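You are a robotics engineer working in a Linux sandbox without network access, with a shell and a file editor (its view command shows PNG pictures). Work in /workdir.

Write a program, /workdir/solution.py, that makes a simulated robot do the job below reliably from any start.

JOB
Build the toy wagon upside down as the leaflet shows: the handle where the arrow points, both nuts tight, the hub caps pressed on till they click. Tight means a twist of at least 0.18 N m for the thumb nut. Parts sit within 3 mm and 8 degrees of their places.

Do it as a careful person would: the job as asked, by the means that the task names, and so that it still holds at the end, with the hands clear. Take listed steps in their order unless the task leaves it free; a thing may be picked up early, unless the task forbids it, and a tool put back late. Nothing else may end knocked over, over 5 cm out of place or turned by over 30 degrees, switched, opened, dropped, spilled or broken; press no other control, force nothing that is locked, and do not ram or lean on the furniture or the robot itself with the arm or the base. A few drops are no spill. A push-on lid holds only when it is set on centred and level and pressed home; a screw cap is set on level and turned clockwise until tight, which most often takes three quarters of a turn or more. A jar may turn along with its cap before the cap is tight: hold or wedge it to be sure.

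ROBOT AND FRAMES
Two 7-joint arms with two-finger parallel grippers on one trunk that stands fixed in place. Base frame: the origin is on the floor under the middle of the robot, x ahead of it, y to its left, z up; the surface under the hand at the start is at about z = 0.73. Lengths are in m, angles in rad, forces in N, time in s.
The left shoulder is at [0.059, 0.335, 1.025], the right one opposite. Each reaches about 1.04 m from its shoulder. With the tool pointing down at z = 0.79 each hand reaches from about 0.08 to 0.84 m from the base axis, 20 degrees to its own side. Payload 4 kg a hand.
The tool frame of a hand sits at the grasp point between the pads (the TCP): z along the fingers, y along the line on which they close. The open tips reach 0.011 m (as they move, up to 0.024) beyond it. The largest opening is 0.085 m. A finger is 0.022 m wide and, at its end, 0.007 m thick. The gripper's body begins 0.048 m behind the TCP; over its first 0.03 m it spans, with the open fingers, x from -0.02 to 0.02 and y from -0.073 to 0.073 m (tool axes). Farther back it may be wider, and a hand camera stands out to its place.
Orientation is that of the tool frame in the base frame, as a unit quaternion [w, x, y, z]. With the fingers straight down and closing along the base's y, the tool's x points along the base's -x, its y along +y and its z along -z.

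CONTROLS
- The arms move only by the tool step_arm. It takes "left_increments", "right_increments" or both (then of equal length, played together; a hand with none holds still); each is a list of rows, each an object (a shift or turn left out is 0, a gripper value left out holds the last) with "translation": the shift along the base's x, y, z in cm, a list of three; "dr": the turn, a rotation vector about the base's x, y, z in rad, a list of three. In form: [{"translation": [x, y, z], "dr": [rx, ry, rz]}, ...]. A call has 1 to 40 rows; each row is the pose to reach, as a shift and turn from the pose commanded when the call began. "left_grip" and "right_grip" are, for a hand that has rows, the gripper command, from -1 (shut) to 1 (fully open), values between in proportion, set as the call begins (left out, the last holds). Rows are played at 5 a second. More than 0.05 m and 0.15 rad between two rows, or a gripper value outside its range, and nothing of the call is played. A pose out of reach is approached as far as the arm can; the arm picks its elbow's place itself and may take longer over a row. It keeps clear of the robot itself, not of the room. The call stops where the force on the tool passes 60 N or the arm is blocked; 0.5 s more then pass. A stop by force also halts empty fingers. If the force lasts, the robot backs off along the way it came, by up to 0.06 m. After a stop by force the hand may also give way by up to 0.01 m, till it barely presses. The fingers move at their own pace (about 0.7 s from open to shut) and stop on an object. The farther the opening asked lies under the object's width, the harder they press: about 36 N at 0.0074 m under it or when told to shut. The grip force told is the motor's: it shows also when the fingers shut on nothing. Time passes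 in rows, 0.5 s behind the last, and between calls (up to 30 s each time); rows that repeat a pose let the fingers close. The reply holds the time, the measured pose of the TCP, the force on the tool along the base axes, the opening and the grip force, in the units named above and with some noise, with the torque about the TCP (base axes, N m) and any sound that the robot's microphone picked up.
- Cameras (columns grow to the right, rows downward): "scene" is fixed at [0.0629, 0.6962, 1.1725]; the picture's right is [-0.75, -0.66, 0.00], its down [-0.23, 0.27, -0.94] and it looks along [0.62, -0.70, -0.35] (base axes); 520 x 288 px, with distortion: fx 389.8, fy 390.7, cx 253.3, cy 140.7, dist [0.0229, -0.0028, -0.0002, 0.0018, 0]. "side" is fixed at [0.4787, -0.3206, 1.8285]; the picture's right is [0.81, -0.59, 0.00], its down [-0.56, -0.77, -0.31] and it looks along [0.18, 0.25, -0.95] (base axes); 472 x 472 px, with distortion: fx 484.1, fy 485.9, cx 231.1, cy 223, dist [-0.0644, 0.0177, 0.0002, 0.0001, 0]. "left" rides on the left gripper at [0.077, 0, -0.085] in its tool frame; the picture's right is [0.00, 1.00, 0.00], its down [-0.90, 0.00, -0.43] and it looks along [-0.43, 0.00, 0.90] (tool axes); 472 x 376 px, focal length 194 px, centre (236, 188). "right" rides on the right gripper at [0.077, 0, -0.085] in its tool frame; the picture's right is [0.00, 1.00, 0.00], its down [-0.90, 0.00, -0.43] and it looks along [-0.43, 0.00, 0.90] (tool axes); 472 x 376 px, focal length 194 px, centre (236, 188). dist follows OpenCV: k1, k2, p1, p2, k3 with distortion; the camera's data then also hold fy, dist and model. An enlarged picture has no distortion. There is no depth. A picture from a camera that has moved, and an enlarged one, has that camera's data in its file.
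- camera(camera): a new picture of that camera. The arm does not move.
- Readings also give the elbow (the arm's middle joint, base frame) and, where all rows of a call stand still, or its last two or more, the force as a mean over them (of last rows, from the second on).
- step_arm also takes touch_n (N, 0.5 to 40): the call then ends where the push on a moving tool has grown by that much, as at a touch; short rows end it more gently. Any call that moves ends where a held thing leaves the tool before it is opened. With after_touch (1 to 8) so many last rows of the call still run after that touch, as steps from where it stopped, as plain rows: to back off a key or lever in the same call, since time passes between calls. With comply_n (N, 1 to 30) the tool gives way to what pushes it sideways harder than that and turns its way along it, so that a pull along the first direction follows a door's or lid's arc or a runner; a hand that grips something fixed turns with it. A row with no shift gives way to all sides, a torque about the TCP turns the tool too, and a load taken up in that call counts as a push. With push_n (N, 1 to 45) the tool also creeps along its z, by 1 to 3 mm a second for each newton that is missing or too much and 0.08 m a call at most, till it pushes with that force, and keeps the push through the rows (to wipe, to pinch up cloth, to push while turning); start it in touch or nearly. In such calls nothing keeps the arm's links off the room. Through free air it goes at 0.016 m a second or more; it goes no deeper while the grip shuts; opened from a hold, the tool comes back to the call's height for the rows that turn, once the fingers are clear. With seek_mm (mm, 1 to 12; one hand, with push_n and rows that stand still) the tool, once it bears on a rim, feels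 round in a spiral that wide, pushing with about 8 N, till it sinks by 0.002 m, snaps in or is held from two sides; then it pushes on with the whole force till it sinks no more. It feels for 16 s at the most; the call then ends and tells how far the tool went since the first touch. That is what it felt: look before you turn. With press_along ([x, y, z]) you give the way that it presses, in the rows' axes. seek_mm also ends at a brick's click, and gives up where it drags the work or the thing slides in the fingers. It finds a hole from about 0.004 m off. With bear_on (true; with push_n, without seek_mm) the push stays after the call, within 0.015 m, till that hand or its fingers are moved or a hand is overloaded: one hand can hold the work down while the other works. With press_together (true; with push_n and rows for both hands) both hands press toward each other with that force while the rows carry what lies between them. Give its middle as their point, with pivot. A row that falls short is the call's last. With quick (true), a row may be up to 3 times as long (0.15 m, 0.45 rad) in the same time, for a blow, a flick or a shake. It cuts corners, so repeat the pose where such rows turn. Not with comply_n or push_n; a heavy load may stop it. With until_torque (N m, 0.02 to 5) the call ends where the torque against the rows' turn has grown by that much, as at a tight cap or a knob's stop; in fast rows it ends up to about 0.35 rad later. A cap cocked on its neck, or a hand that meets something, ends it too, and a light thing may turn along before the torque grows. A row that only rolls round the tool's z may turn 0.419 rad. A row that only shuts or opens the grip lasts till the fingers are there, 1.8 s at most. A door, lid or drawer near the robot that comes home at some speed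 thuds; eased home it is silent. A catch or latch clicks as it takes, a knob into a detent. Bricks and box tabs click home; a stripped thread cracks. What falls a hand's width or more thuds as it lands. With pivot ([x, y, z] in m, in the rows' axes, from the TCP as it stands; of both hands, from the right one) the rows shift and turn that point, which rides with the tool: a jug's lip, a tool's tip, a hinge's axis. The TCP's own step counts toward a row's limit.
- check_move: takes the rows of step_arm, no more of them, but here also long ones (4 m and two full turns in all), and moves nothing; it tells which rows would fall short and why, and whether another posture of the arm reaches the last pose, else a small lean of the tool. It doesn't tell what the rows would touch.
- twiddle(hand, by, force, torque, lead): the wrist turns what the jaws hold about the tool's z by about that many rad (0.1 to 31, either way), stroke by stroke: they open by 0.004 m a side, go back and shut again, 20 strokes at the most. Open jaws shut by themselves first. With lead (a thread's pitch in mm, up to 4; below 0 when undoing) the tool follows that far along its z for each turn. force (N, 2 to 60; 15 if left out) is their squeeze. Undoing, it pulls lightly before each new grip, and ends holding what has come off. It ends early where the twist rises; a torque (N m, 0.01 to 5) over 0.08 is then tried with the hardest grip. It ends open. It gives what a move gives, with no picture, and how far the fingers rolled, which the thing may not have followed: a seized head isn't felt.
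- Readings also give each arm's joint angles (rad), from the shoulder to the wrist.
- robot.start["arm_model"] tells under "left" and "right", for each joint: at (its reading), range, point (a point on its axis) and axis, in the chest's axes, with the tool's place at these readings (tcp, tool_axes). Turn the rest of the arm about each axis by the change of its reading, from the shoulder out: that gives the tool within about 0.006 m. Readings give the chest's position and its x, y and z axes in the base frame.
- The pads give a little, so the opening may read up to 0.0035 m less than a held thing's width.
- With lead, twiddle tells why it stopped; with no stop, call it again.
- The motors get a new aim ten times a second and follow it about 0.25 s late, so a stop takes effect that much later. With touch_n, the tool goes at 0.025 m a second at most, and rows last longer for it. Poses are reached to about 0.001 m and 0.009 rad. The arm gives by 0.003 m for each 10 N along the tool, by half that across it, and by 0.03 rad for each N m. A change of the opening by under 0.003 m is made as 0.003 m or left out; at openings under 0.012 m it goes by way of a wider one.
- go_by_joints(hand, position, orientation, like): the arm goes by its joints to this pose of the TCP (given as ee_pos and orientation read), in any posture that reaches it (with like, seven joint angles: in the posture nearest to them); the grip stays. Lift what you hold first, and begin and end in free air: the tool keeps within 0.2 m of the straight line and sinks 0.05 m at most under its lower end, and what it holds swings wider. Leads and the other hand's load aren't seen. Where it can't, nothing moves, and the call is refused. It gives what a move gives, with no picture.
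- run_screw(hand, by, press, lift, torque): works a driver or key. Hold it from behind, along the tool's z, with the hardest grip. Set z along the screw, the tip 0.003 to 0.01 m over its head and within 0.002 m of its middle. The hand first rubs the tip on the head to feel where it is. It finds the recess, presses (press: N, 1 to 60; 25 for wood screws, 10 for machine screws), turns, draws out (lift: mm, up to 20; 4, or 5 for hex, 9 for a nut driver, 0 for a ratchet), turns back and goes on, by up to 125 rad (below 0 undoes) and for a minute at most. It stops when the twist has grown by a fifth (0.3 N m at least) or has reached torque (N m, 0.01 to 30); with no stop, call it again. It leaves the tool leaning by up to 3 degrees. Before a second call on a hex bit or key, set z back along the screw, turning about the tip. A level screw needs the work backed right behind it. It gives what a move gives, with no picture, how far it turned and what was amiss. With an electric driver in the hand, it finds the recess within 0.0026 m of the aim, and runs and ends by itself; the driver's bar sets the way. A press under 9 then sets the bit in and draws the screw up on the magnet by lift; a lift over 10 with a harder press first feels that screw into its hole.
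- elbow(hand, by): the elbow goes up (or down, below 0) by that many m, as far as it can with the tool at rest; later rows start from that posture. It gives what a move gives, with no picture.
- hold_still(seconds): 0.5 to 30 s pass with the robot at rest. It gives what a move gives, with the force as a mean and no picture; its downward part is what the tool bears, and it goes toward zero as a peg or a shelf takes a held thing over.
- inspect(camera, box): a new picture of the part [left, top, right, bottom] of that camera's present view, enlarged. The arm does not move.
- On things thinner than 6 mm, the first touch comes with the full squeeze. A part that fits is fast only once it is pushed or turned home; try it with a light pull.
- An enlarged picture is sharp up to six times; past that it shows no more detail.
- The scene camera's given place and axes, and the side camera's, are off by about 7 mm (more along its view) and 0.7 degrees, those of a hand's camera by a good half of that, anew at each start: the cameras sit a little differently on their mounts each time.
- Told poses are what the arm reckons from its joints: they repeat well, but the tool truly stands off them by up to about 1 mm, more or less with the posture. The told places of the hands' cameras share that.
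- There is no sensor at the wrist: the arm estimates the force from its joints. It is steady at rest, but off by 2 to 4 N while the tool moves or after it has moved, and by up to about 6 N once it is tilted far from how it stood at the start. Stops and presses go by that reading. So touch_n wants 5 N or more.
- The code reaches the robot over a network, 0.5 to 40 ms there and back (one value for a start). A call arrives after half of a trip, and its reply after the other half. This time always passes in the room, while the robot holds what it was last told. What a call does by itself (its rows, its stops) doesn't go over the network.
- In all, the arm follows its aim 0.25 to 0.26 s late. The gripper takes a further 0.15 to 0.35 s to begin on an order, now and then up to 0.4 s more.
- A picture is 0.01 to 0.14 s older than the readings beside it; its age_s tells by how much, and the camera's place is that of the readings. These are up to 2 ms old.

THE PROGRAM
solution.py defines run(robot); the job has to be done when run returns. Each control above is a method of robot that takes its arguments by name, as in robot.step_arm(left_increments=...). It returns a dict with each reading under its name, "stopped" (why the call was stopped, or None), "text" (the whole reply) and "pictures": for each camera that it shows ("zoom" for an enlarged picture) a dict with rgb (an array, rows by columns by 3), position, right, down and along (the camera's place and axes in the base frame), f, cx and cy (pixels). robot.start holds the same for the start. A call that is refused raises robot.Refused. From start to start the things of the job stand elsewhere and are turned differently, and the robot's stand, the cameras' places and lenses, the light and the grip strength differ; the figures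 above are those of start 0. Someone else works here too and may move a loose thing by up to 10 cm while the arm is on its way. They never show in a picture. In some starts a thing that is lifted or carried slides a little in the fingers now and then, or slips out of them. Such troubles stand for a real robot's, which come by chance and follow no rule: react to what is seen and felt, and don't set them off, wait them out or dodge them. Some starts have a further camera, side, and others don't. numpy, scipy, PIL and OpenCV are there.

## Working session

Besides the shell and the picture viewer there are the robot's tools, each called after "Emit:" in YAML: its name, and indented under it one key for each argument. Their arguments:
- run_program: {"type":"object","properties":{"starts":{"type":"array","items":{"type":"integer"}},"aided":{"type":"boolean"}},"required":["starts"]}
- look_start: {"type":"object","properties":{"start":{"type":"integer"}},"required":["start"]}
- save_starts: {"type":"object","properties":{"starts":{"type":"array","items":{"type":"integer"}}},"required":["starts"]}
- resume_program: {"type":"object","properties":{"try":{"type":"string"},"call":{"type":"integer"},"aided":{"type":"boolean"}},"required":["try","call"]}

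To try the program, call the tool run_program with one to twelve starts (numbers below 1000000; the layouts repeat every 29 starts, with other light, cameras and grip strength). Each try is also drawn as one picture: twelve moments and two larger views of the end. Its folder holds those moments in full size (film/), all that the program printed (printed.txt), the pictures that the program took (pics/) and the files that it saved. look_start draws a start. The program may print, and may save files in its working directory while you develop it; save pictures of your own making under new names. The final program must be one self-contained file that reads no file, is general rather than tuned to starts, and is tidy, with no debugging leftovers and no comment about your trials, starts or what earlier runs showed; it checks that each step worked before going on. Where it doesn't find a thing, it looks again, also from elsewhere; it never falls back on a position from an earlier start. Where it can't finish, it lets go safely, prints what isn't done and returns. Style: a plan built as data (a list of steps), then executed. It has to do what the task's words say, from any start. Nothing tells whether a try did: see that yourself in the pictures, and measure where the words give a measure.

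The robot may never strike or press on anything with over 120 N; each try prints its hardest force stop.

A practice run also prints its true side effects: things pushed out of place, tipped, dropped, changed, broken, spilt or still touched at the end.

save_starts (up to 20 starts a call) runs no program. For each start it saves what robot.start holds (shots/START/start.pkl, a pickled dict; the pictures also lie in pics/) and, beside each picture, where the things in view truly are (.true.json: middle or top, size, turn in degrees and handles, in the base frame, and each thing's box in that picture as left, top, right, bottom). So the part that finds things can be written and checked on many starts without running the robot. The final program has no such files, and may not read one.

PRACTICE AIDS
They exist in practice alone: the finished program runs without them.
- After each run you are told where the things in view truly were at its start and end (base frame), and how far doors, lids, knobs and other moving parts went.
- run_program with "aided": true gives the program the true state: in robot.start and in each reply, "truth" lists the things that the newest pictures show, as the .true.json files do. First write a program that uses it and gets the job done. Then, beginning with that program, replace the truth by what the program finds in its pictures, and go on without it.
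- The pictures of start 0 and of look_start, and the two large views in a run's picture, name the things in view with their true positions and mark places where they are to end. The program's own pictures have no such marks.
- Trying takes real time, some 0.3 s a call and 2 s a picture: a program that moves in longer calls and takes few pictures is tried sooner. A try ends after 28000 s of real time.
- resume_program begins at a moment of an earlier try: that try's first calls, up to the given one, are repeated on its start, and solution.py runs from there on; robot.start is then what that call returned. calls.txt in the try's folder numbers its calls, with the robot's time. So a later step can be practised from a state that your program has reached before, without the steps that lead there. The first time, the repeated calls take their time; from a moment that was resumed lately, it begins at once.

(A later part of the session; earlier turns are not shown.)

```bash
cd /workdir && cat dev/80_skills.py
```

```text
# ---------------------------------------------------------------- handling parts

# How far a held part may be off, along and about the tool's axes: as gripped, and if it has slid.
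GRIPPED = vec(1.5 * MM, 0.7 * MM, 1.5 * MM, 0.006, 0.006, 0.006)
SLID = vec(6 * MM, 0.7 * MM, 6 * MM, 0.02, 0.2, 0.02)
HOVER = 45 * MM
ASIDE = sorted((0.03 * vec(*steps) for steps in product(range(-4, 5), range(-4, 5), range(3))), key=norm)


def own_spread(kind, spread):
    """A round part's turn about its axis can't be seen, so it is not fitted."""
    return spread * (1, 1, 1, 1, 1, 1e-3) if kind.drum is not None else spread


def sight(cell, arm, thing, spread, shape=None, reach=4 * MM):
    """Fits a thing from the nearest place that shows it well, without turning the hand."""
    shape = shape or thing.kind.edges
    points, cloud, here = outline_points(shape, thing.pose), cell.cloud(), arm.pose
    boxes = cell.neighbours(thing)
    best = (cell.in_sight(arm, here, points, boxes) + 0.1, None)
    for shift in ASIDE:
        if best[0] > 1 - 3 * norm(shift):
            break
        tool = here.shifted(shift)
        score = cell.in_sight(arm, tool, points, boxes) - 3 * norm(shift)
        if score > best[0] and arm.ease(tool) > 0 and cell.room(arm, tool, cloud) > 8 * MM:
            best = (score, tool)
    if best[1] is not None:
        cell.travel(arm, best[1])
    view = cell.picture(arm, points, reach + 2 * MM, boxes)
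    fit = fit_shape([view], shape, thing.pose, own_spread(thing.kind, spread), reach)
    if fit.support < GOOD_FIT:
        raise Trouble(f'the {thing.kind.name} is not where it was seen')
    return fit.pose


def squared(pose, planned, tool):
    """A part's pose once closing fingers have centred it between them."""
    return pose.shifted((tool.p - planned.p) @ tool.y * tool.y)


def pick(cell, transfer):
    """Takes a thing in the planned hold and lifts it."""
    arm, thing, hold = transfer.arm, transfer.thing, transfer.hold
    arm.grip(min(hold.width + 2 * CLEAR + 8 * MM * (thing.kind is WHEEL), OPEN))
    cell.travel(arm, (transfer.pose * hold.tool).shifted(HOVER * Z))
    standing = abs(transfer.pose.z[2]) < 0.7
    spread = vec(0.4 * MM, 6 * MM, 6 * MM, 0.1, 0.02, 0.02) if standing else ON_TABLE
    pose = sight(cell, arm, Thing(thing.kind, transfer.pose), spread, reach=8 * MM)
    tool = pose * hold.tool
    if norm(arm.pose.p - tool.p - HOVER * Z) > 0.015:
        cell.travel(arm, tool.shifted(HOVER * Z))
    if arm.creep(tool.shifted((HOVER - 5 * MM) * Z), tool.shifted(4 * MM * Z)) or arm.creep(tool):
        raise Trouble(f'the fingers met something on the way to the {thing.kind.name}')
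    arm.grip(0)
    if abs(arm.opening - hold.width + 1.5 * MM) > 4 * MM:
        raise Trouble(f'the fingers did not close on the {thing.kind.name}')
    arm.source = squared(pose, tool, arm.pose)
    arm.load = Thing(thing.kind, arm.pose.inverse() * arm.source)
    cell.things.remove(thing)
    arm.move(arm.pose.shifted(20 * MM * Z), 0.05)


def check_load(cell, arm):
    """Looks how the part now sits in the fingers."""
    kind, tool = arm.load.kind, arm.pose
    pose, axes, arm.load = tool * arm.load.pose, arm.load.pose.R.T ** 2, None
    view = cell.picture(arm, outline_points(kind.edges, pose), 7 * MM)
    fit = None
    for spread, reach in ((GRIPPED, 2 * MM), (SLID, 7 * MM)):
        spread = np.sqrt(np.concatenate([axes @ spread[:3] ** 2, axes @ spread[3:] ** 2]))
        trial = fit_shape([view], kind.edges, pose, own_spread(kind, spread), reach)
        fit = trial if fit is None or trial.support > fit.support + 0.1 else fit
    arm.load = Thing(kind, tool.inverse() * (pose if fit.support < GOOD_FIT else fit.pose))
    if fit.support < GOOD_FIT:
        raise Trouble(f'the {kind.name} sits askew in the fingers')


def let_go(cell, arm, away=Z):
    """Opens the fingers a little and draws them clear."""
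    arm.load = None
    arm.grip(min(arm.opening + 2 * CLEAR + 2 * MM, OPEN))
    arm.move(arm.pose.shifted(35 * MM * away), 0.06)


def set_down(cell, arm, target):
    """Puts the held part on the table."""
    cell.travel(arm, (target * arm.load.pose.inverse()).shifted(25 * MM * Z))
    check_load(cell, arm)
    tool = target * arm.load.pose.inverse()
    arm.creep(tool.shifted(20 * MM * Z), tool, touch=6)
    cell.things.append(Thing(arm.load.kind, target))
    let_go(cell, arm)


def carry_out(cell, transfer):
    pick(cell, transfer)
    set_down(cell, transfer.arm, transfer.target)
    cell.park(transfer.arm)


# ---------------------------------------------------------------- bringing the bed within reach

WORKPLACE = upright(vec(0.598, -0.015, TABLE))


def bed_in_reach(bed):
    return norm(bed.p - WORKPLACE.p) < 15 * MM and abs(bed.yaw) < 0.1


def towed(bed, end):
    """The poses that the bed goes through when one bolt is drawn straight to its spot at the workplace."""
    bolt = BOLT_X[end] * X
    start, goal = bed.at(bolt), WORKPLACE.at(bolt)
    trail = -np.sign(bolt[0]) * 0.17 * X   # the point that follows the bolt like a trailer's axle
    poses = [bed]
    for spot in np.linspace(start, goal, int(norm(goal - start) / 0.01) + 2)[1:]:
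        yaw = bearing((spot - poses[-1].at(bolt + trail)) * np.sign(bolt[0]))
        poses.append(upright(spot, yaw) * Pose(-bolt))
    return poses


def tows(bed):
    """The bolts to draw, one after the other, to bring the bed to the workplace, each with the bed's way."""
    found = []
    while not bed_in_reach(bed) and len(found) < 4:
        off = {end: norm(bed.at(x * X) - WORKPLACE.at(x * X)) for end, x in BOLT_X.items()}
        end = 'rear' if off['rear'] > 0.02 and bed.at(BOLT_X['rear'] * X)[0] > 0.54 else max(off, key=off.get)
        found.append((end, towed(bed, end)))
        bed = found[-1][1][-1]
    return found


def slide_bed(cell, end):
    """Draws the bed by one of its bolts to the workplace."""
    bolt, cloud = BOLT_X[end] * X, np.concatenate([thing.cloud for thing in cell.things])
    options = []
    for arm, hold in product(cell.arms, BOLT_HOLDS):
        tools = [hold.tool.shifted(bed.at(bolt)) for bed in (cell.bed, WORKPLACE)]
        ease = min(arm.ease(tool.shifted(h * Z)) for tool in tools for h in (0, 0.07))
        if ease > 0 and min(clearance(tool, 0.03, cloud) for tool in arm.path(*tools, 0.02) + tools) > 10 * MM:
            options.append((ease - hold.cost - 0.2 * abs(arm.wrist_joints(tools[0])[2]), arm, hold))
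    if not options:
        raise Trouble('no hand can take the bed by a bolt')
    _, arm, hold = max(options, key=lambda option: option[0])
    arm.grip(0.03)
    cell.travel(arm, hold.tool.shifted(cell.bed.at(bolt) + 0.06 * Z))
    cell.bed = flat(sight(cell, arm, Thing(BED, cell.bed), ON_TABLE))
    arm.move(hold.tool.shifted(cell.bed.at(bolt) + 0.06 * Z))
    arm.move(hold.tool.shifted(cell.bed.at(bolt)), 0.06)
    arm.grip(0)
    arm.move(hold.tool.shifted(WORKPLACE.at(bolt)), 0.05)
    cell.bed = towed(cell.bed, end)[-1]
    let_go(cell, arm)
    cell.park(arm)


# ---------------------------------------------------------------- fitting parts

STAND_OFF = 8 * MM     # how far off the wagon a helping hand comes down
TIGHT = 0.3            # N m
DRAG = 3 * MM          # how far the arm gives when a part rubs on its axle
WHEEL_SAG = 0.4 * MM   # how far a wheel hangs below the middle of its axle
SPINNING_HAND = np.concatenate([drum_cloud(0.077, -0.083, 0.024), drum_cloud(0.107, -0.3, -0.083)])
ON_WAGON = vec(3 * MM, 3 * MM, 0.7 * MM, 0.005, 0.005, 0.03)


def landmark(step):
    """The part of the wagon by which a step's part is lined up: its kind, its pose on the bed, and its shape."""
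    if step.kind is WHEEL:
        return BEAM, Step(BEAM, step.end).slot, beam_edges, ON_WAGON
    if step.kind is CAP:
        return WHEEL, Step(WHEEL, step.end, step.side).slot, wheel_edges, vec(2 * MM, 3 * MM, 2 * MM, 0.03, 0.03, 0.03)
    return BED, Pose(), bed_edges, ON_TABLE


def line_up(cell, arm, step, slot):
    """Brings the held part just before its bolt or axle, and returns where its slot is as this camera sees it."""
    def before(slot, lead=LEAD_IN):
        return slot.shifted((step.travel + lead) * slot.z) * arm.load.pose.inverse()

    cell.travel(arm, before(cell.bed * slot))
    kind, place, shape, spread = landmark(step)
    pose = sight(cell, arm, Thing(kind, cell.bed * place), spread, shape)
    if kind is WHEEL:
        off = pose.p + WHEEL_SAG * Z - cell.bed.at(place.p)
        seen = (cell.bed * slot).shifted(off - off @ cell.bed.y * cell.bed.y)
    else:
        seen = pose * place.inverse() * slot
    if norm(arm.pose.p - before(seen).p) > 0.015:
        cell.travel(arm, before(seen))
    check_load(cell, arm)
    arm.creep(before(seen, 6 * MM))
    return seen


def push_on(cell, arm, step, slot, short):
    """Slides the held part along its bolt or axle till it is short of its place by so much."""
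    slot = line_up(cell, arm, step, slot)
    tool, way = slot.shifted(short * slot.z) * arm.load.pose.inverse(), step.travel - short
    beyond = DRAG if step.side or step.kind is NUT else 0
    arm.creep(tool.shifted((way + 2 * MM) * slot.z), tool.shifted(-beyond * slot.z), touch=6, step=min(way / 3, 4 * MM))
    left = (arm.pose.p - tool.p) @ slot.z
    if left > min(0.6 * way, 6 * MM):
        arm.move(tool.shifted((way + LEAD_IN) * slot.z), 0.05)
        raise Trouble(f'the {step} stuck {left / MM:.0f} mm short')


def brace(cell, arm, tools, way, keep_off):
    """Brings an arm's shut fingers just before the wagon, to go on along a way, at the best of some poses."""
    cloud = cell.cloud()

    def score(tool):
        before = tool.shifted(-STAND_OFF * way)
        ease = min(arm.ease(tool), arm.ease(before.shifted(0.04 * Z)))
        room = ease > 0 and min(clearance(before, 0, cloud) / (5 * MM), clearance(tool, 0, keep_off) / (25 * MM), 1)
        return ease + 2 * room if room > 0.3 else -1

    tool = max(tools, key=score)
    if score(tool) < 0:
        raise Trouble(f'the {arm.name} hand has no room to hold the wagon')
    arm.grip(0)
    cell.travel(arm, tool.shifted(-STAND_OFF * way))
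    return tool


def hold_down(cell, arm, step):
    """Presses the bed onto the table, away from the nut that the other hand is to turn."""
    away = -np.sign(BOLT_X[step.end])
    tools = [cell.bed * pinch((away * x, arm.side * 42, DECK / MM), lean, 0, heading=heading - arm.side * np.pi / 2).tool
             for x in (30, 10, 96) for lean in (0.8, 0.6, 1.0) for heading in (0, 0.35, -0.35, 0.7, -0.7)]
    tool = brace(cell, arm, tools, -Z, cell.other(arm).pose.at(SPINNING_HAND))
    if not arm.creep(tool.shifted(-12 * MM * Z), touch=6, step=2 * MM):
        raise Trouble('the fingers did not meet the bed')
    arm.play([arm.pose] * 8, push_n=14, press_along=[0, 0, -1], bear_on=True)


def back_up(cell, arm, end):
    """Stands an arm's shut fingers just beyond its own end of an axle."""
    cap = Step(CAP, end, arm.name)
    length = CAPPED_END + SNAP * (cap not in cell.fast) if cap in cell.fitted else AXLE_END
    spot = vec(BOLT_X[end], arm.side * (length + PAD + 1 * MM), DECK + AXLE_HEIGHT - 12 * MM) / MM
    tool = cell.bed * pinch(spot, 0.0, 0, heading=arm.side * np.pi / 2).tool
    arm.creep(brace(cell, arm, [tool], -arm.side * cell.bed.y, cell.other(arm).cloud))


def stand_back(cell, arm):
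    arm.move(arm.pose.shifted(12 * MM * arm.side * cell.bed.y), 0.05)


def tighten(cell, arm, step):
    """Screws down the nut between the fingers while the other hand keeps the bed from turning along."""
    helper, arm.load = cell.other(arm), None
    hold_down(cell, helper, step)
    for _ in range(5):
        stopped = cell.call('twiddle', hand=arm.name, by=25, torque=TIGHT, lead=PITCH / MM)['stopped']
        if stopped:
            break
    arm.move(arm.pose.shifted(0.04 * Z))
    arm.play(arm.path(arm.pose, Pose(arm.park.p, arm.pose.R), 0.04))
    arm.straighten()
    helper.play([helper.pose.shifted(k * 0.015 * Z) for k in (1, 2, 3)])
    if 'torque asked' not in str(stopped):
        raise Trouble(f'the {step} did not come tight')
    cell.fast.add(step)


def squeeze(cell, step):
    """With a hand at each end of an axle, presses ever harder till its loose cap clicks."""
    (left, right), clicks = cell.arms, cell.clicks
    for force in (15, 22, 29, 36, 45):
        stopped = cell.call('step_arm', **left.rows([left.pose] * 7), **right.rows([right.pose] * 7), push_n=force,
                            press_together=True, pivot=list((left.pose.p - right.pose.p) / 2))['stopped']
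        if stopped or cell.clicks > clicks:
            break
    apart = [k * 4 * MM * cell.bed.y for k in (1, 2, 3, 3)]
    cell.call('step_arm', **left.rows([left.pose.shifted(d) for d in apart]),
              **right.rows([right.pose.shifted(-d) for d in apart]))
    if cell.clicks == clicks:
        raise Trouble(f'the {step} did not click')
    cell.fast.add(step)


def lay_on(cell, arm, step, slot):
    push_on(cell, arm, step, slot, step.drop)
    cell.fitted.append(step)
    let_go(cell, arm)


def screw_on(cell, arm, step, slot):
    push_on(cell, arm, step, slot, THREAD)
    cell.fitted.append(step)
    tighten(cell, arm, step)


def slide_on(cell, arm, step, slot):
    back_up(cell, cell.other(arm), step.end)
    lay_on(cell, arm, step, slot)
    stand_back(cell, cell.other(arm))


def press_on(cell, arm, step, slot):
    back_up(cell, cell.other(arm), step.end)
    clicks = cell.clicks
    push_on(cell, arm, step, slot, SNAP + 1 * MM)
    cell.fitted.append(step)
    let_go(cell, arm, unit(Z + (cell.bed * slot).z))
    if cell.clicks > clicks:
        cell.fast.add(step)
        stand_back(cell, cell.other(arm))
    else:
        back_up(cell, arm, step.end)
        squeeze(cell, step)


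SEATING = {BEAM: lay_on, HANDLE: lay_on, WASHER: lay_on, NUT: screw_on, WHEEL: slide_on, CAP: press_on}


def take_part(cell, step):
    """Takes the handiest part for a step, if need be by way of a better spot; returns the transfer."""
    for _ in range(4):
        ways = fittings(cell, step)
        parts = [thing for thing in cell.things if thing.kind is step.kind]
        if not ways or not parts:
            raise Trouble(f'no {step.kind.name} is in sight' if ways else f'no hand can reach the place of the {step}')
        transfers = [t for t in (direct_transfer(cell, thing, ways) for thing in parts) if t]
        if transfers:
            transfer = max(transfers, key=lambda t: t.score)
            pick(cell, transfer)
            return transfer
        holds = [(arm, hold) for _, arm, hold, _ in ways]
        staging = next((t for t in (staging_transfer(cell, thing, holds, wagon_room(cell.bed)) for thing in parts) if t), None)
        if staging is None:
            break
        carry_out(cell, staging)
        survey(cell)
    raise Trouble(f'no hand can take the {step.kind.name} the right way')


def fit_part(cell, step):
    transfer = take_part(cell, step)
    arm, slot = transfer.arm, cell.bed.inverse() * transfer.target
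    for last_try in (False, False, True):
        try:
            return SEATING[step.kind](cell, arm, step, slot)
        except Trouble:
            if last_try or not arm.load:
                raise


def examine(cell, step):
    """Looks from the parked hands for a step's part on the wagon; returns its pose, or None."""
    kind, place = step.kind, cell.bed * step.slot
    priors = [place.shifted(out * place.z) for out in np.arange(0, min(step.travel, 0.03), 4 * MM)]
    points = np.concatenate([outline_points(kind.edges, prior) for prior in (priors[0], priors[-1])])
    views = []
    for arm in cell.arms:
        if step.side in (None, arm.name):
            views.append(cell.picture(arm, points, 5 * MM, cell.neighbours(Thing(kind, place))))
            views[-1].camera = views[-1].camera.shifted(-arm.bias)
    spread = own_spread(kind, vec(0.7 * MM, 0.7 * MM, 3 * MM, 0.02, 0.02, 0.1))
    fit = max((fit_shape(views, kind.edges, prior, spread, 0) for prior in priors), key=lambda fit: fit.support)
    return fit.pose if fit.support > GOOD_FIT else None


def wagon_room(bed):
    """The space that the finished wagon and the hands at its axles need."""
    return [mm_box((-125, -125, -5), (125, 125, 100)).moved(bed), mm_box((0, -50, -5), (235, 50, 100)).moved(bed)]
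```

```bash
cd /workdir && cat dev/90_run.py dev/harness.py build.py plan.py mock.py sh2.sh show.sh; ls runs shots dev
```

```text
# ---------------------------------------------------------------- the job

def clear_way(cell):
    """Moves aside what lies where the bed has to go."""
    sweep = [BED.boxes[0].grown(12 * MM).moved(pose) for _, way in tows(cell.bed) for pose in way]
    for _ in range(8):
        room = sweep + wagon_room(WORKPLACE)
        thing = next((t for t in cell.things if t.kind in HOLDS and intrudes(t, room if t.kind in (NUT, CAP) else sweep)), None)
        if thing is None:
            return
        holds = [(arm, HOLDS[thing.kind][0]) for arm in cell.arms if arm.side * thing.middle[1] >= 0]
        transfer = staging_transfer(cell, thing, holds, room)
        if transfer is None:
            raise Trouble(f'a {thing.kind.name} is in the way of the bed')
        carry_out(cell, transfer)
        survey(cell)


def prepare(cell):
    for arm in cell.arms:
        if not arm.calibrated:
            calibrate(cell, arm)
            cell.park(arm)
            survey(cell)
    for _ in range(4):
        if cell.fitted or bed_in_reach(cell.bed):
            return
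        clear_way(cell)
        slide_bed(cell, tows(cell.bed)[0][0])
        survey(cell)


def recover(cell):
    """Puts back what is held, frees the fingers and parks both arms."""
    for arm in cell.arms:
        if arm.load:
            with suppress(Trouble):
                tool = arm.source * arm.load.pose.inverse()
                cell.travel(arm, tool.shifted(25 * MM * Z))
                arm.creep(tool, touch=6)
        arm.load = None
        with suppress(Trouble):
            if norm(arm.pose.p - arm.park.p) > 0.01:
                if arm.opening > 2 * MM and arm.reading('gripper_force') > 10:
                    arm.grip(min(arm.opening + 2 * CLEAR, OPEN))
                arm.play([arm.pose.shifted(k * 0.015 * Z) for k in (1, 2, 3)])
    for arm in cell.arms:
        try:
            cell.park(arm)
        except Trouble:
            with suppress(Trouble):
                arm.play(arm.path(arm.pose, Pose(arm.park.p, arm.pose.R), 0.04))
                arm.straighten()


def accomplish(cell, step):
    """Does a step and checks it, trying again after any trouble."""
    for _ in range(6):
        try:
            prepare(cell)
            if step not in cell.fitted:
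                examine(cell, step)
                fit_part(cell, step)
                survey(cell)
            if examine(cell, step) is None:
                note('NOT SEEN', step)
            return
        except Trouble as trouble:
            reason = trouble
            recover(cell)
            survey(cell)
    raise Trouble(f'{step}: {reason}')


def run(robot):
    cell = Cell(robot)
    for arm in cell.arms:
        if cell.bed is None:
            arm.move(arm.park)
            arm.straighten()
    survey(cell)
    for step in PLAN:
        if step not in cell.fitted:
            accomplish(cell, step)


# ================================================================ development harness
import pickle, time, traceback, sys, os
np.set_printoptions(precision=1, suppress=True, linewidth=220)
_H = dict(calls=0, fits=[], t0=time.time(), truth={}, checkpoints=[], surveys=[], cell=None, cpu0=time.process_time())
def note(*a):
    with open('out.txt', 'a') as f: f.write(' '.join(str(x) for x in a) + '\n')
def mmv(v): return np.round(np.asarray(v) * 1000, 1)
def swivel(r, h):
    w, x, y, z = r[h + '_orientation']; P = Pose(r[h + '_ee_pos'], Rotation.from_quat([x, y, z, w]).as_matrix()); S = vec(.059, .335 * SIDES[h], 1.025)
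    u = unit(P.p - WRIST * P.z - S); e = np.array(r[h + '_elbow']) - S; out = unit(np.cross(Z, u)); up = np.cross(u, out); q = r[h + '_joint angles']
    _H.setdefault('joints', []).append((_H['calls'], h, q, P.p, P.R))
    return 'sw %.1f q %.1f %.1f %.1f' % (np.arctan2(e @ out * SIDES[h], e @ up), *q[4:])
class Spy:
    def __init__(s, r): s._r = r; s.start = r.start; s.Refused = r.Refused
    def __getattr__(s, name):
        def f(**k):
            _H['calls'] += 1; _H.setdefault('wall0', time.strftime('%H:%M:%S'))
            t1 = time.time(); r = getattr(s._r, name)(**k); t1 = time.time() - t1
            if r.get('truth') is not None: _H['last_truth'] = r['truth']
            if 'left_ee_pos' in r:
                hs = [h for h in SIDES if h + '_increments' in k or k.get('hand') == h] or list(SIDES)
                extra = {a: b for a, b in r.items() if a not in STD and 'allow' not in a and 'mean' not in a and 'still press' not in a and not a.startswith('stopped')}
                opts = {a: (np.round(b, 2) if isinstance(b, (float, list)) else b) for a, b in k.items() if 'incr' not in a and a not in ('hand', 'position', 'orientation', 'like', 'touch_n')}
                fr = sys._getframe(1); names = []
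                while fr and len(names) < 6: names.append(fr.f_code.co_name); fr = fr.f_back
                who = next((n for n in names if n not in ('call', 'play', 'move', 'creep', 'grip', 'wrapped')), '')
                for h in hs:
                    note(f"  #{_H['calls']} {r['time']:.0f}s {who} {name if name != 'step_arm' else len(k[h + '_increments'])} {h[0]}", mmv(r[h + '_ee_pos']), 'F', np.array(r[h + '_ft_force']),
                         'Tz %.2f' % r[h + '_ft_torque'][2] if name == 'twiddle' or 'push_n' in k or 'until_torque' in k else '', swivel(r, h), 'w %.1f/%.0f' % (1000 * r[h + '_grip_width'], r[h + '_gripper_force']), opts or '', str(r['stopped'] or '').replace('the force on the tool changed by as much as was asked; the commanded pose now lies on the row\'s line, as far along as the tool got', 'TOUCH').replace('stopped in row', 'row'), extra or '', 'REAL %.0f' % t1 if t1 > 8 else '')
            return r
        return f
STD = {'time', 'text', 'stopped', 'pictures', 'truth', 'chest position', 'chest axes'} | {f'{h}_{k}' for h in SIDES for k in ('ee_pos', 'orientation', 'ft_force', 'ft_torque', 'grip_width', 'gripper_force', 'joint angles', 'elbow')}
def pack(view):
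    return dict(jpg=cv2.imencode('.png', np.clip(view.rgb, 0, 255).round().astype('u1'))[1], f=view.f, centre=view.centre, told=(view.told.p, view.told.R), camera=(view.camera.p, view.camera.R),
                screens=[(b.low, b.high, b.pose.p, b.pose.R) for b in view.screens])
_fit_shape = fit_shape
def fit_shape(views, shape, prior, spread, reach=4 * MM, spins=(0.0,)):
    fit = _fit_shape(views, shape, prior, spread, reach, spins)
    fr = sys._getframe(1); names = []
    while fr and len(names) < 6: names.append(fr.f_code.co_name); fr = fr.f_back
    if 'survey' in names or 'examine' in names:
        _H['last_fits'] = _H.get('last_fits', []) + [(views, fit)]
        return fit
    who = next((n for n in names if n not in ('locate', 'sight', 'wrapped')), '')
    _H['fits'].append(dict(view=pack(views[0]), shape=shape.__name__, prior=(prior.p, prior.R), pose=(fit.pose.p, fit.pose.R), spread=spread, reach=reach, spins=spins, support=fit.support, who=who, call=_H['calls'], truth=_H.get('last_truth')))
    note(f"  fit{len(_H['fits']) - 1} {who} {shape.__name__} sup {fit.support:.2f} n {fit.count} at", mmv(fit.pose.p), 'd', mmv(fit.pose.p - prior.p), 'dr', np.degrees(rotvec(fit.pose.R @ prior.R.T)))
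    return fit
def traced(name, show=lambda *a, **k: ''):
    fn = globals()[name]
    def wrapped(*a, **k):
        note(f"{name} {show(*a, **k)} [#{_H['calls']} cpu {time.process_time() - _H['cpu0']:.0f} real {time.time() - _H['t0']:.0f}]")
        try: return fn(*a, **k)
        except Trouble as e:
            if not getattr(e, 'noted', 0): note('TROUBLE', name, e); e.noted = 1
            raise
    globals()[name] = wrapped
def show_transfer(cell, t):
    a = lambda p: np.round(t.arm.attitude(p * t.hold.tool), 2).tolist()
    return f"{t.arm.name} {t.thing.kind.name} {mmv(t.pose.p)} {a(t.pose)} -> {mmv(t.target.p)} {a(t.target)} score {t.score:.2f}"
def checkpoint(cell, step):
    _H['cell'] = cell
    _H['checkpoints'].append(dict(call=_H['calls'], step=str(step), mounts=[a.mount.tolist() for a in cell.arms], gains=[a.gain.tolist() for a in cell.arms], cal=[a.calibrated for a in cell.arms], homes=[a.home.tolist() for a in cell.arms],
                                  bed=[*cell.bed.p.tolist(), cell.bed.yaw], fitted=[PLAN.index(s) for s in cell.fitted], fixtures=[(t.kind.name, t.pose.p.tolist(), t.pose.yaw) for t in cell.things if t.kind not in HOLDS]))
    return step
_examine = examine
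def examine(cell, step):
    _H['last_fits'] = []; r = _examine(cell, step); views, fit = max(_H['last_fits'], key=lambda e: e[1].support); place = cell.bed * step.slot
    _H.setdefault('exams', []).append(dict(views=[pack(v) for v in views], step=PLAN.index(step), on=step in cell.fitted, bed=(cell.bed.p, cell.bed.R), pose=(fit.pose.p, fit.pose.R), support=fit.support, truth=_H.get('last_truth')))
    note(f"  exam{len(_H['exams']) - 1} {step} on={step in cell.fitted} sup {fit.support:.2f} n {fit.count} off", mmv(place.local(fit.pose.p)), np.degrees(rotvec(place.R.T @ fit.pose.R)))
    return r
def truth_things(T):
    out = []
    for t in T:
        c, yaw, n = np.array(t['centre']), np.radians(t['yaw']), t['name']
        foot = vec(c[0], c[1], t['foot_top_z'][0])
        if n == 'wagon bed': out.append(Thing(BED, upright(foot, wrap(yaw + np.pi / 2))))
        if n == 'axle beam': out.append(Thing(BEAM, upright(foot, yaw)))
        if n == 'wagon handle': out.append(Thing(HANDLE, upright(foot - 0.0717 * level(yaw + np.pi / 2), yaw + np.pi / 2)))
        if n == 'thick washer': out.append(Thing(WASHER, upright(foot)))
        if n == 'thumb nut': out.append(Thing(NUT, upright(foot)))
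        if n == 'hub cap': out.append(Thing(CAP, upright(foot)))
        if n == 'wagon wheel':
            z = level(yaw + np.pi / 2)
            out.append(Thing(WHEEL, Pose(c, np.stack([Z, np.cross(z, Z), z], axis=1)) if t['tilt'] > 45 else upright(c)))
        if n == 'hub cap' and t['tilt'] > 45: out[-1].pose = upright(c)
    return out
def truth_survey(cell):
    found = []
    for arm in cell.arms: cell.park(arm) if cell.bed else None
    for arm in cell.arms:
        left = 56 if arm.side < 0 else 126
        v = arm.look(box=[left, 0, left + 290, 231]); T = _H['last_truth']
        _H['surveys'].append(dict(view=pack(v), arm=arm.name, truth=T, fitted=[PLAN.index(s) for s in cell.fitted], opening=arm.opening, tool=(arm.pose.p, arm.pose.R)))
        if cell.bed:
            f = _fit_shape([v], bed_edges, next(t.pose for t in truth_things(T) if t.kind is BED), ON_TABLE); arm.seen = f.pose.p
        found += [t for t in truth_things(T) if not any(t.kind is o.kind and norm(t.pose.p - o.pose.p) < .003 for o in found)]
    cell.bed = next(t.pose for t in found if t.kind is BED)
    for arm in cell.arms: arm.bias = getattr(arm, 'seen', cell.bed.p) - cell.bed.p
    note('  bias', [mmv(a.bias).tolist() for a in cell.arms], 'tilted', [(t['name'], t['centre'], t['yaw'], t['tilt']) for s in _H['surveys'][-2:] for t in s['truth'] if t['centre'][2] < .77 and t['tilt'] > 3 and not (t['name'] == 'wagon wheel' and t['centre'][2] > .762)])
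    note('  truth on wagon', [(t.kind.name, mmv(cell.bed.local(t.pose.p)).tolist()) for t in found if t.kind is not BED and t.pose.p[2] > .765], 'bed', mmv(cell.bed.p), round(np.degrees(cell.bed.yaw)))
    fixtures = [t for t in cell.things if t.kind not in HOLDS]
    if not fixtures:
        for kind, fix, side in ((WHEEL, RACK, 1), (WHEEL, RACK, -1), (WASHER, STAND, 0)):
            a, b = [t.pose.p for t in found if t.kind is kind and t.pose.p[1] * side >= 0]
            fixtures.append(Thing(fix, upright(vec(*(a + b)[:2] / 2, TABLE), bearing(b - a))))
    cell.things = fixtures + [t for t in found if t.kind is not BED and t.pose.p[2] < .768]
def restore(cell, c):
    for a, m, g, k in zip(cell.arms, c['mounts'], c['gains'], c['cal']): a.mount, a.gain, a.calibrated = np.array(m), np.array(g), k
    for a, q in zip(cell.arms, c['homes']): a.home = np.array(q)
    cell.bed = upright(c['bed'][:3], c['bed'][3]); cell.fitted = [PLAN[i] for i in c['fitted']]; cell.fast = set(cell.fitted)
    cell.things = [Thing(globals()[n.upper()], upright(p, y)) for n, p, y in c['fixtures']]
_Cell = Cell
def Cell(robot):
    if RESUME:
        robot.start = dict(robot.start); robot.start['pictures'] = {h: robot.camera(camera=h)['pictures'][h] for h in SIDES}
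        robot.start.update({k: v for k, v in robot.hold_still(seconds=0.5).items() if k != 'pictures'})
    cell = _H['cell'] = _Cell(robot)
    if RESUME: restore(cell, RESUME)
    return cell
_run = run
def run(robot):
    if RESUME: _H['calls'] = RESUME['call']
    try: (globals().get('experiment') or _run)(Spy(robot))
    except Exception: note(traceback.format_exc()); print(traceback.format_exc()[-150:])
    finally:
        note('END', _H.get('wall0'), time.strftime('%H:%M:%S'), 'calls', _H['calls'], 'cpu %.0f real %.0f' % (time.process_time() - _H['cpu0'], time.time() - _H['t0']))
        pickle.dump({k: _H[k] for k in ('fits', 'checkpoints', 'surveys', 'joints', 'exams') if k in _H}, open('log.pkl', 'wb'))
if TRUTH_SURVEY: survey = truth_survey
traced('pick', show_transfer); traced('fit_part', checkpoint)
for _n in ('calibrate', 'slide_bed', 'set_down', 'line_up', 'survey', 'recover'): traced(_n)
if FAST:
    def tighten(cell, arm, step):
        let_go(cell, arm); cell.fast.add(step)
"""build.py [final] [truth] [resume=RUN:index] [exp=file]"""
import sys,glob,pickle
a=dict((x.split('=',1)+[1])[:2] for x in sys.argv[1:])
src=''.join(open(f).read() for f in sorted(glob.glob('/workdir/dev/[0-9][0-9]_*.py')))
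if 'final' not in a:
    res=None
    if 'resume' in a:
        run,i=a['resume'].split(':'); C=pickle.load(open(f'/workdir/runs/{run}/log.pkl','rb'))['checkpoints']
        res=C[int(i)] if i.lstrip('-').isdigit() else next(c for c in C if c['step']==i.replace('_',' '))
        print('resume',run,'call',res['call'],res['step'])
    src+=f"\n\nRESUME = {res!r}\nTRUTH_SURVEY = {'truth' in a}\nFAST = {'fast' in a}\n"+open('/workdir/dev/harness.py').read()
    if 'exp' in a: src+=open('/workdir/dev/'+a['exp']).read()
compile(src,'solution.py','exec')
open(a.get('out','/workdir/solution.py'),'w').write(src)
exec(open('/workdir/mock.py').read())
def survey(cell): pass
_pick=pick
def pick(cell,t):
    cell.robot.width=t.hold.width; a=lambda p: np.round(t.arm.attitude(p * t.hold.tool), 2).tolist()
    if V or t.target.p[2]<.76 or t.score<MINS: print(f"   {t.arm.name} {t.thing.kind.name} {t.pose.p*1000//1} {a(t.pose)} -> {t.target.p*1000//1} {a(t.target)} score {t.score:.2f}")
    _pick(cell,t)
def tighten(cell,arm,step):
    _c=arm.creep; h=cell.other(arm); h.creep=lambda *a,**k: True; hold_down(cell,h,step); del h.creep; let_go(cell,arm)
def squeeze(cell,step): cell.fast.add(step)
V='v' in sys.argv; MINS=-0.5
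for n in [int(a) for a in sys.argv[1:] if a.isdigit()] or range(20):
    t0=time.time(); cell=mock_cell(n); print(n,'bed',cell.bed.p,round(cell.bed.yaw,2))
    for a in cell.arms: a.calibrated=True
    try:
        for step in PLAN:
            prepare(cell); fit_part(cell,step); [cell.park(a) for a in cell.arms]
    except Trouble as e: print('  TROUBLE',step,e)
    print('  calls',cell.robot.calls,'rows',cell.robot.rows,'cpu %.0f'%(time.time()-t0))
"""Kinematic mock: checks the planner on saved layouts."""
import sys,glob,json,pickle,time
sys.path.insert(0,'/workdir')
exec(''.join(open(f).read() for f in sorted(glob.glob('/workdir/dev/[0-9][0-9]_*.py'))))
H=open('/workdir/dev/harness.py').read()
exec(H[H.index('def truth_things'):H.index('def truth_survey')])
np.set_printoptions(precision=2,suppress=True,linewidth=200)
def layout(s):
    T={}
    for f in glob.glob(f'/workdir/shots/{s}/pics/*.true.json'):
        for t in json.load(open(f))['things']: T[(t['name'],tuple(t['centre']))]=t
    found=truth_things(T.values()); fx=[]
    for kind, fix, side in ((WHEEL, RACK, 1), (WHEEL, RACK, -1), (WASHER, STAND, 0)):
        P=[t.pose.p for t in found if t.kind is kind and t.pose.p[1] * side >= 0]
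        if len(P)==2: a,b=P; fx.append(Thing(fix, upright(vec(*(a + b)[:2] / 2, TABLE), bearing(b - a))))
    return next(t.pose for t in found if t.kind is BED), fx+[t for t in found if t.kind is not BED]
class Robot:
    Refused=KeyError
    def __init__(s,n):
        s.start=pickle.load(open(f'/workdir/shots/{n}/start.pkl','rb')); s.r=dict(s.start); s.r['stopped']=None; s.calls=0; s.rows=0; s.worst=1; s.width=0.02
    def step_arm(s,**k):
        s.calls+=1
        for arm in s.cell.arms:
            h=arm.name
            if h+'_increments' in k:
                p0=arm.pose; s.rows+=len(k[h+'_increments'])
                for row in k[h+'_increments']:
                    P=Pose(p0.p+np.array(row['translation'])/100,turn(row['dr'])@p0.R)
                    d=norm(P.p-WRIST*P.z-arm.shoulder)
                    w=arm.wrist_joints(P)
                    if arm.home is not None and (abs(w[0])>2.3 or w[1]<.15 or abs(w[2])>2.8): print('   WRIST',h,np.round(w,2),P.p,arm.attitude(P)); 
                    if d>0.733: print('   OUT OF REACH',h,round(d,3),P.p,arm.attitude(P)); break
                s.r[h+'_ee_pos']=P.p; q=Rotation.from_matrix(P.R).as_quat(); s.r[h+'_orientation']=[q[3],*q[:3]]
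            if h+'_grip' in k: s.r[h+'_grip_width']=(k[h+'_grip']+1)/2*OPEN or s.width
        return dict(s.r)
def mock_cell(n):
    r=Robot(n); cell=r.cell=Cell(r); cell.bed,cell.things=layout(n)
    cell.picture=lambda *a: None
    globals()['fit_shape']=lambda v,s,prior,*a: Fit(prior,1,100)
    for arm in cell.arms: arm.move(arm.park); arm.straighten()
    return cell
#!/bin/bash
# compact log: sh2.sh RUN FROM [lines] [width]
/workdir/show.sh $1 "$2" 3000 ${4:-260} | grep -v ' travel [0-9]\| pick [0-9]* [lr] .*w [0-9./]* *\({.g.*}\)\? *$\|let_go\|straighten\|^survey\|^line_up' | sed 's/sw [-0-9. q]* w/w/; s/ \[#[0-9]* cpu [0-9]* real / [t/' | head -${3:-60}
#!/bin/bash
# show.sh RUN FROM_PATTERN [lines]
awk -v p="$2" 'index($0,p){f=1} f' /workdir/runs/$1/out.txt | grep -v '^  File\|^    \|^Traceback' | sed 's/np.float64//g; s/left_grip/g/; s/right_grip/g/; s/  */ /g' | cut -c1-${4:-190} | head -${3:-60}
dev:
10_math.py
20_vision.py
30_parts.py
40_arm.py
50_cell.py
70_planner.py
80_skills.py
90_run.py
base0.py
base1.py
e1.py
e2.py
e3.py
harness.py
x1.py

runs:
002_start0
003_start0
004_start6
004_start9
005_start11
006_start0
007_start0
008_start0
009_start0
010_start16
011_start16
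012_start16
013_start16
014_start16
015_start16
016_start16
017_start16
018_start16
019_start16
020_start16

shots:
0
1
10
11
12
13
14
15
16
17
18
19
2
3
4
5
6
7
8
9
```

```bash
cd /workdir && (python3 plan.py 0 1 2 3 4 5 6 7 8 9 > /tmp/p1.txt 2>&1 & python3 plan.py 10 11 12 13 14 15 16 17 18 19 > /tmp/p2.txt 2>&1; wait); cat /tmp/p1.txt /tmp/p2.txt | cut -c1-170
```

```text
0 bed [0.71 0.03 0.73] -0.14
   left handle [904.  83. 730.] [0.12, 0.45, -0.0] -> [765. 380. 730.] [-0.52, 0.45, -0.0] score 1.90
   left handle [765. 380. 730.] [1.05, 0.4, -0.0] -> [667. -16. 800.] [0.03, 0.4, -0.0] score -1.24
   right washer [ 867. -223.  738.] [0.79, 0.6, -0.0] -> [528. -19. 800.] [1.86, 0.6, -0.0] score -1.36
   right washer [ 853. -271.  738.] [0.79, 0.6, -0.0] -> [667. -16. 811.] [1.6, 0.6, -0.0] score -0.55
  calls 318 rows 2465 cpu 14
1 bed [0.69 0.04 0.73] 0.07
   right beam [ 597. -187.  730.] [1.66, 0.74, -0.0] -> [ 710. -411.  730.] [1.05, 0.74, -0.0] score 1.80
   right cap [553. -70. 730.] [0.79, -0.0, -0.0] -> [ 620. -170.  730.] [0.52, -0.0, -0.0] score 2.00
   left handle [825. 181. 730.] [0.12, 0.5, -0.0] -> [765.  80. 730.] [-0.52, 0.5, -0.0] score 1.95
   right washer [ 815. -264.  738.] [1.05, 0.74, -0.0] -> [528. -23. 800.] [1.88, 0.74, -0.0] score -1.41
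  TROUBLE front washer no hand can take the washer the right way
  calls 119 rows 873 cpu 11
2 bed [0.68 0.   0.73] 0.12
   right cap [ 731. -127.  730.] [0.26, -0.0, -0.0] -> [ 650. -260.  730.] [0.26, -0.0, -0.0] score 1.99
   left handle [803. 135. 730.] [0.05, 0.5, -0.0] -> [765.  80. 730.] [-0.52, 0.5, -0.0] score 1.95
   right washer [ 836. -135.  738.] [1.05, 0.6, -0.0] -> [528. -18. 799.] [1.85, 0.6, -0.0] score -0.75
   right nut [ 819. -315.  730.] [0.0, 0.5, -0.0] -> [ 740. -350.  730.] [0.79, 0.5, -0.0] score 1.87
  calls 353 rows 2643 cpu 15
3 bed [ 0.68 -0.03  0.73] 0.21
   left cap [594.  89. 730.] [-0.52, -0.0, -0.0] -> [590. 140. 730.] [-0.52, -0.0, -0.0] score 1.99
   left handle [820. 209. 730.] [-0.05, 0.3, -0.0] -> [765. 320. 730.] [-0.52, 0.3, -0.0] score 1.79
   left handle [765. 320. 730.] [1.05, 0.4, -0.0] -> [667. -13. 800.] [0.02, 0.4, -0.0] score -0.61
   right washer [ 846. -208.  738.] [0.79, 0.6, -0.0] -> [528. -15. 800.] [1.85, 0.6, -0.0] score -1.17
   right nut [ 808. -327.  730.] [0.26, 0.5, -0.0] -> [ 740. -320.  730.] [0.79, 0.5, -0.0] score 1.88
  calls 327 rows 2541 cpu 14
4 bed [ 0.68 -0.02  0.73] -0.66
   left handle [830. 124. 730.] [0.02, 0.5, -0.0] -> [765. 320. 730.] [-0.52, 0.5, -0.0] score 1.90
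   left handle [765. 320. 730.] [1.05, 0.4, -0.0] -> [667. -15. 800.] [-0.04, 0.4, -0.0] score -0.60
   right washer [ 840. -247.  738.] [1.05, 0.6, -0.0] -> [528.  -9. 800.] [1.79, 0.6, -0.0] score -1.43
   right washer [ 844. -297.  738.] [1.05, 0.74, -0.0] -> [667. -15. 811.] [1.53, 0.74, -0.0] score -0.91
   right nut [ 655. -397.  730.] [-0.0, -0.0, -0.0] -> [528.  -9. 804.] [1.53, -0.0, -0.0] score -0.58
   right nut [ 781. -325.  730.] [-0.26, 0.5, -0.0] -> [ 740. -350.  730.] [0.79, 0.5, -0.0] score 1.87
  calls 328 rows 2553 cpu 15
5 bed [0.67 0.02 0.73] -0.59
   left handle [893. 160. 730.] [-0.05, 0.45, -0.0] -> [765.  80. 730.] [-0.52, 0.45, -0.0] score 1.73
   right washer [ 919. -217.  738.] [0.79, 0.9, -0.0] -> [528. -15. 800.] [2.03, 0.9, -0.0] score -2.35
   right washer [ 932. -169.  738.] [0.79, 0.9, -0.0] -> [667. -24. 811.] [1.51, 0.9, -0.0] score -0.89
   right nut [ 791. -339.  730.] [0.52, 0.5, -0.0] -> [ 740. -350.  730.] [0.79, 0.5, -0.0] score 1.87
  calls 319 rows 2520 cpu 13
6 bed [ 0.65 -0.03  0.73] 0.05
   left cap [604.  89. 730.] [-0.52, -0.0, -0.0] -> [620. 230. 730.] [-0.52, -0.0, -0.0] score 1.99
   right cap [ 682. -150.  730.] [0.52, -0.0, -0.0] -> [ 650. -230.  730.] [0.26, -0.0, -0.0] score 1.99
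   right cap [ 523. -149.  730.] [0.79, -0.0, -0.0] -> [ 650. -291.  730.] [0.26, -0.0, -0.0] score 2.00
   left handle [805.  88. 730.] [0.07, 0.5, -0.0] -> [765.  80. 730.] [-0.52, 0.5, -0.0] score 1.95
   right washer [ 822. -168.  738.] [1.05, 0.6, -0.0] -> [528. -15. 800.] [1.76, 0.6, -0.0] score -0.75
  calls 339 rows 2647 cpu 17
7 bed [0.64 0.03 0.73] -0.44
   right beam [ 587. -175.  730.] [1.59, 0.74, -0.0] -> [ 740. -350.  730.] [1.05, 0.74, -0.0] score 1.81
   right cap [ 648. -120.  730.] [0.52, -0.0, -0.0] -> [ 620. -170.  730.] [0.52, -0.0, -0.0] score 2.00
   left handle [851.  30. 730.] [0.05, 0.3, -0.0] -> [765. 320. 730.] [-0.52, 0.3, -0.0] score 1.79
   left handle [765. 320. 730.] [1.05, 0.4, -0.0] -> [667.  -8. 800.] [0.05, 0.4, -0.0] score -0.54
   right washer [ 805. -158.  738.] [1.31, 0.45, -0.0] -> [528. -15. 800.] [1.36, 0.45, -0.0] score -1.28
  calls 338 rows 2585 cpu 18
8 bed [ 0.65 -0.02  0.73] -0.1
   left beam [584. 152. 730.] [-1.95, 0.74, -0.0] -> [650. 230. 730.] [-1.57, 0.74, -0.0] score 1.79
   left handle [877.  41. 730.] [0.23, 0.3, -0.0] -> [615. 200. 730.] [-0.52, 0.3, -0.0] score 1.95
   right washer [ 865. -196.  738.] [-0.79, 0.74, -0.0] -> [528. -15. 799.] [1.76, 0.74, -0.0] score -2.18
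   WRIST right [-2.34  0.2  -2.14] [ 0.71 -0.11  0.83] [0.38 0.74 0.  ]
   WRIST right [-2.72  0.15 -2.42] [ 0.69 -0.11  0.84] [0.49 0.74 0.  ]
   WRIST right [ 2.96  0.12 -2.92] [ 0.68 -0.1   0.84] [0.6  0.74 0.  ]
   WRIST right [2.25 0.13 2.75] [ 0.67 -0.09  0.84] [ 0.7   0.74 -0.  ]
   right washer [ 881. -243.  738.] [-0.79, 0.9, -0.0] -> [667. -25. 811.] [1.5, 0.9, -0.0] score -1.09
   WRIST right [-2.49  0.37 -2.38] [ 0.78 -0.15  0.85] [0.2 0.9 0. ]
   WRIST right [-2.76  0.32 -2.55] [ 0.77 -0.14  0.85] [0.3 0.9 0. ]
   WRIST right [-3.09  0.28 -2.79] [ 0.76 -0.13  0.85] [0.41 0.9  0.  ]
   WRIST right [ 2.78  0.25 -3.09] [ 0.75 -0.12  0.85] [0.52 0.9  0.  ]
   WRIST right [2.35 0.26 2.85] [ 0.75 -0.11  0.85] [0.63 0.9  0.  ]
  calls 321 rows 2513 cpu 15
9 bed [0.64 0.   0.73] -0.02
   left cap [710. 105. 730.] [-1.05, -0.0, -0.0] -> [710. 350. 730.] [0.0, -0.0, -0.0] score 1.99
   left handle [856. 204. 730.] [0.35, 0.3, -0.0] -> [765.  80. 730.] [-0.52, 0.3, -0.0] score 1.96
   right nut [ 608. -396.  730.] [0.26, -0.0, -0.0] -> [667.  -3. 815.] [0.61, -0.0, -0.0] score -0.79
  calls 321 rows 2468 cpu 15
10 bed [ 0.66 -0.04  0.73] -0.3
   left handle [908.  97. 730.] [0.58, 0.5, -0.0] -> [765.  80. 730.] [-0.52, 0.5, -0.0] score 1.95
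   right washer [ 841. -182.  738.] [-0.52, 0.6, -0.0] -> [528. -10. 800.] [1.79, 0.6, -0.0] score -1.06
   right nut [ 792. -342.  730.] [0.52, 0.5, -0.0] -> [ 740. -350.  730.] [0.79, 0.5, -0.0] score 1.87
  calls 332 rows 2582 cpu 14
11 bed [ 0.68 -0.03  0.73] 0.0
   left handle [813. 197. 730.] [-0.12, 0.5, -0.0] -> [765. 290. 730.] [-0.52, 0.5, -0.0] score 1.91
   left handle [765. 290. 730.] [1.05, 0.4, -0.0] -> [667. -25. 800.] [-0.07, 0.4, -0.0] score -0.50
  TROUBLE rear washer no hand can take the washer the right way
  calls 66 rows 521 cpu 5
12 bed [0.67 0.02 0.73] -0.47
   left handle [880. 189. 730.] [0.49, 0.5, -0.0] -> [765. 170. 730.] [-0.52, 0.5, -0.0] score 1.93
   right washer [ 867. -177.  738.] [0.79, 0.6, -0.0] -> [528. -15. 800.] [1.84, 0.6, -0.0] score -1.15
  calls 310 rows 2411 cpu 14
13 bed [ 0.65 -0.03  0.73] -0.52
   left handle [866.  66. 730.] [-0.35, 0.6, -0.0] -> [765. 290. 730.] [-0.52, 0.6, -0.0] score 1.88
   right washer [ 879. -208.  738.] [0.79, 0.6, -0.0] -> [528.  -9. 800.] [1.78, 0.6, -0.0] score -1.45
   right washer [ 868. -257.  738.] [0.79, 0.6, -0.0] -> [667. -15. 811.] [1.52, 0.6, -0.0] score -0.55
  calls 323 rows 2472 cpu 13
14 bed [ 0.64 -0.01  0.73] 0.58
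   right beam [ 571. -230.  730.] [1.48, 0.74, -0.0] -> [ 710. -440.  730.] [1.05, 0.74, -0.0] score 1.80
   right beam [ 710. -440.  730.] [1.05, 0.74, -0.0] -> [667. -15. 770.] [1.62, 0.74, -0.0] score -0.73
   left handle [832. 208. 730.] [0.05, 0.3, -0.0] -> [765. 290. 730.] [-0.52, 0.3, -0.0] score 1.93
   right washer [ 850. -153.  738.] [-0.79, 0.74, -0.0] -> [528. -22. 800.] [1.88, 0.74, -0.0] score -2.01
   WRIST right [-2.61  0.15 -2.33] [ 0.69 -0.09  0.83] [0.49 0.74 0.  ]
   WRIST right [ 3.06  0.11 -2.84] [ 0.68 -0.09  0.84] [0.6  0.74 0.  ]
   WRIST right [2.26 0.12 2.75] [ 0.67 -0.08  0.84] [0.71 0.74 0.  ]
   right washer [ 863. -201.  738.] [-0.79, 0.9, -0.0] -> [667. -15. 811.] [1.62, 0.9, -0.0] score -0.78
   WRIST right [-2.42  0.39 -2.34] [ 0.78 -0.12  0.85] [0.2 0.9 0. ]
   WRIST right [-2.67  0.33 -2.49] [ 0.77 -0.12  0.85] [0.31 0.9  0.  ]
   WRIST right [-3.    0.28 -2.71] [ 0.76 -0.11  0.85] [0.42 0.9  0.  ]
   WRIST right [ 2.88  0.25 -3.02] [ 0.75 -0.1   0.85] [0.53 0.9  0.  ]
   WRIST right [2.41 0.25 2.9 ] [ 0.74 -0.09  0.85] [0.64 0.9  0.  ]
   right nut [ 651. -406.  730.] [0.0, -0.0, -0.0] -> [667. -15. 815.] [0.57, -0.0, -0.0] score -0.54
  calls 333 rows 2579 cpu 14
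15 bed [ 0.71 -0.02  0.73] -0.02
   right cap [559. -73. 730.] [0.79, -0.0, -0.0] -> [ 650. -260.  730.] [0.26, -0.0, -0.0] score 1.99
   left handle [823. 143. 730.] [-0.0, 0.5, -0.0] -> [765.  80. 730.] [-0.52, 0.5, -0.0] score 1.95
   right washer [ 835. -202.  738.] [1.05, 0.74, -0.0] -> [528. -16. 800.] [1.81, 0.74, -0.0] score -1.25
   right washer [ 832. -152.  738.] [1.31, 0.74, -0.0] -> [667. -19. 811.] [1.55, 0.74, -0.0] score -0.55
  calls 318 rows 2476 cpu 14
16 bed [ 0.65 -0.04  0.73] 0.58
   left handle [824. 137. 730.] [-0.05, 0.5, -0.0] -> [650. 285. 730.] [-1.05, 0.5, -0.0] score 1.86
   right washer [ 837. -123.  738.] [1.05, 0.74, -0.0] -> [528. -19. 799.] [1.86, 0.74, -0.0] score -0.91
  calls 318 rows 2456 cpu 14
17 bed [0.65 0.01 0.73] 0.37
   left handle [853. 194. 730.] [0.21, 0.3, -0.0] -> [765. 320. 730.] [-0.52, 0.3, -0.0] score 1.79
   left handle [765. 320. 730.] [1.05, 0.4, -0.0] -> [667. -15. 800.] [0.05, 0.4, -0.0] score -0.70
   right washer [ 823. -119.  738.] [1.31, 0.74, -0.0] -> [528. -22. 800.] [1.88, 0.74, -0.0] score -1.23
  calls 316 rows 2495 cpu 14
18 bed [0.71 0.02 0.73] 0.17
   right cap [ 632. -128.  730.] [0.52, -0.0, -0.0] -> [ 680. -350.  730.] [0.26, -0.0, -0.0] score 1.99
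   left handle [824. 204. 730.] [-0.07, 0.3, -0.0] -> [765.  80. 730.] [-0.52, 0.3, -0.0] score 1.96
   right washer [ 821. -192.  738.] [1.31, 0.74, -0.0] -> [528. -20. 799.] [1.87, 0.74, -0.0] score -1.56
   right washer [ 827. -242.  738.] [-1.05, 0.6, -0.0] -> [667. -15. 811.] [1.6, 0.6, -0.0] score -1.17
   right nut [ 772. -353.  730.] [-0.0, -0.0, -0.0] -> [667. -15. 815.] [0.56, -0.0, -0.0] score -0.85
  calls 329 rows 2576 cpu 15
19 bed [ 0.67 -0.05  0.73] 0.44
   left handle [822. 155. 730.] [0.02, 0.3, -0.0] -> [765. 260. 730.] [-0.52, 0.3, -0.0] score 1.93
   right washer [ 828. -211.  738.] [1.05, 0.6, -0.0] -> [528. -15. 800.] [1.83, 0.6, -0.0] score -1.07
  TROUBLE front washer no hand can take the washer the right way
  calls 85 rows 634 cpu 8
```

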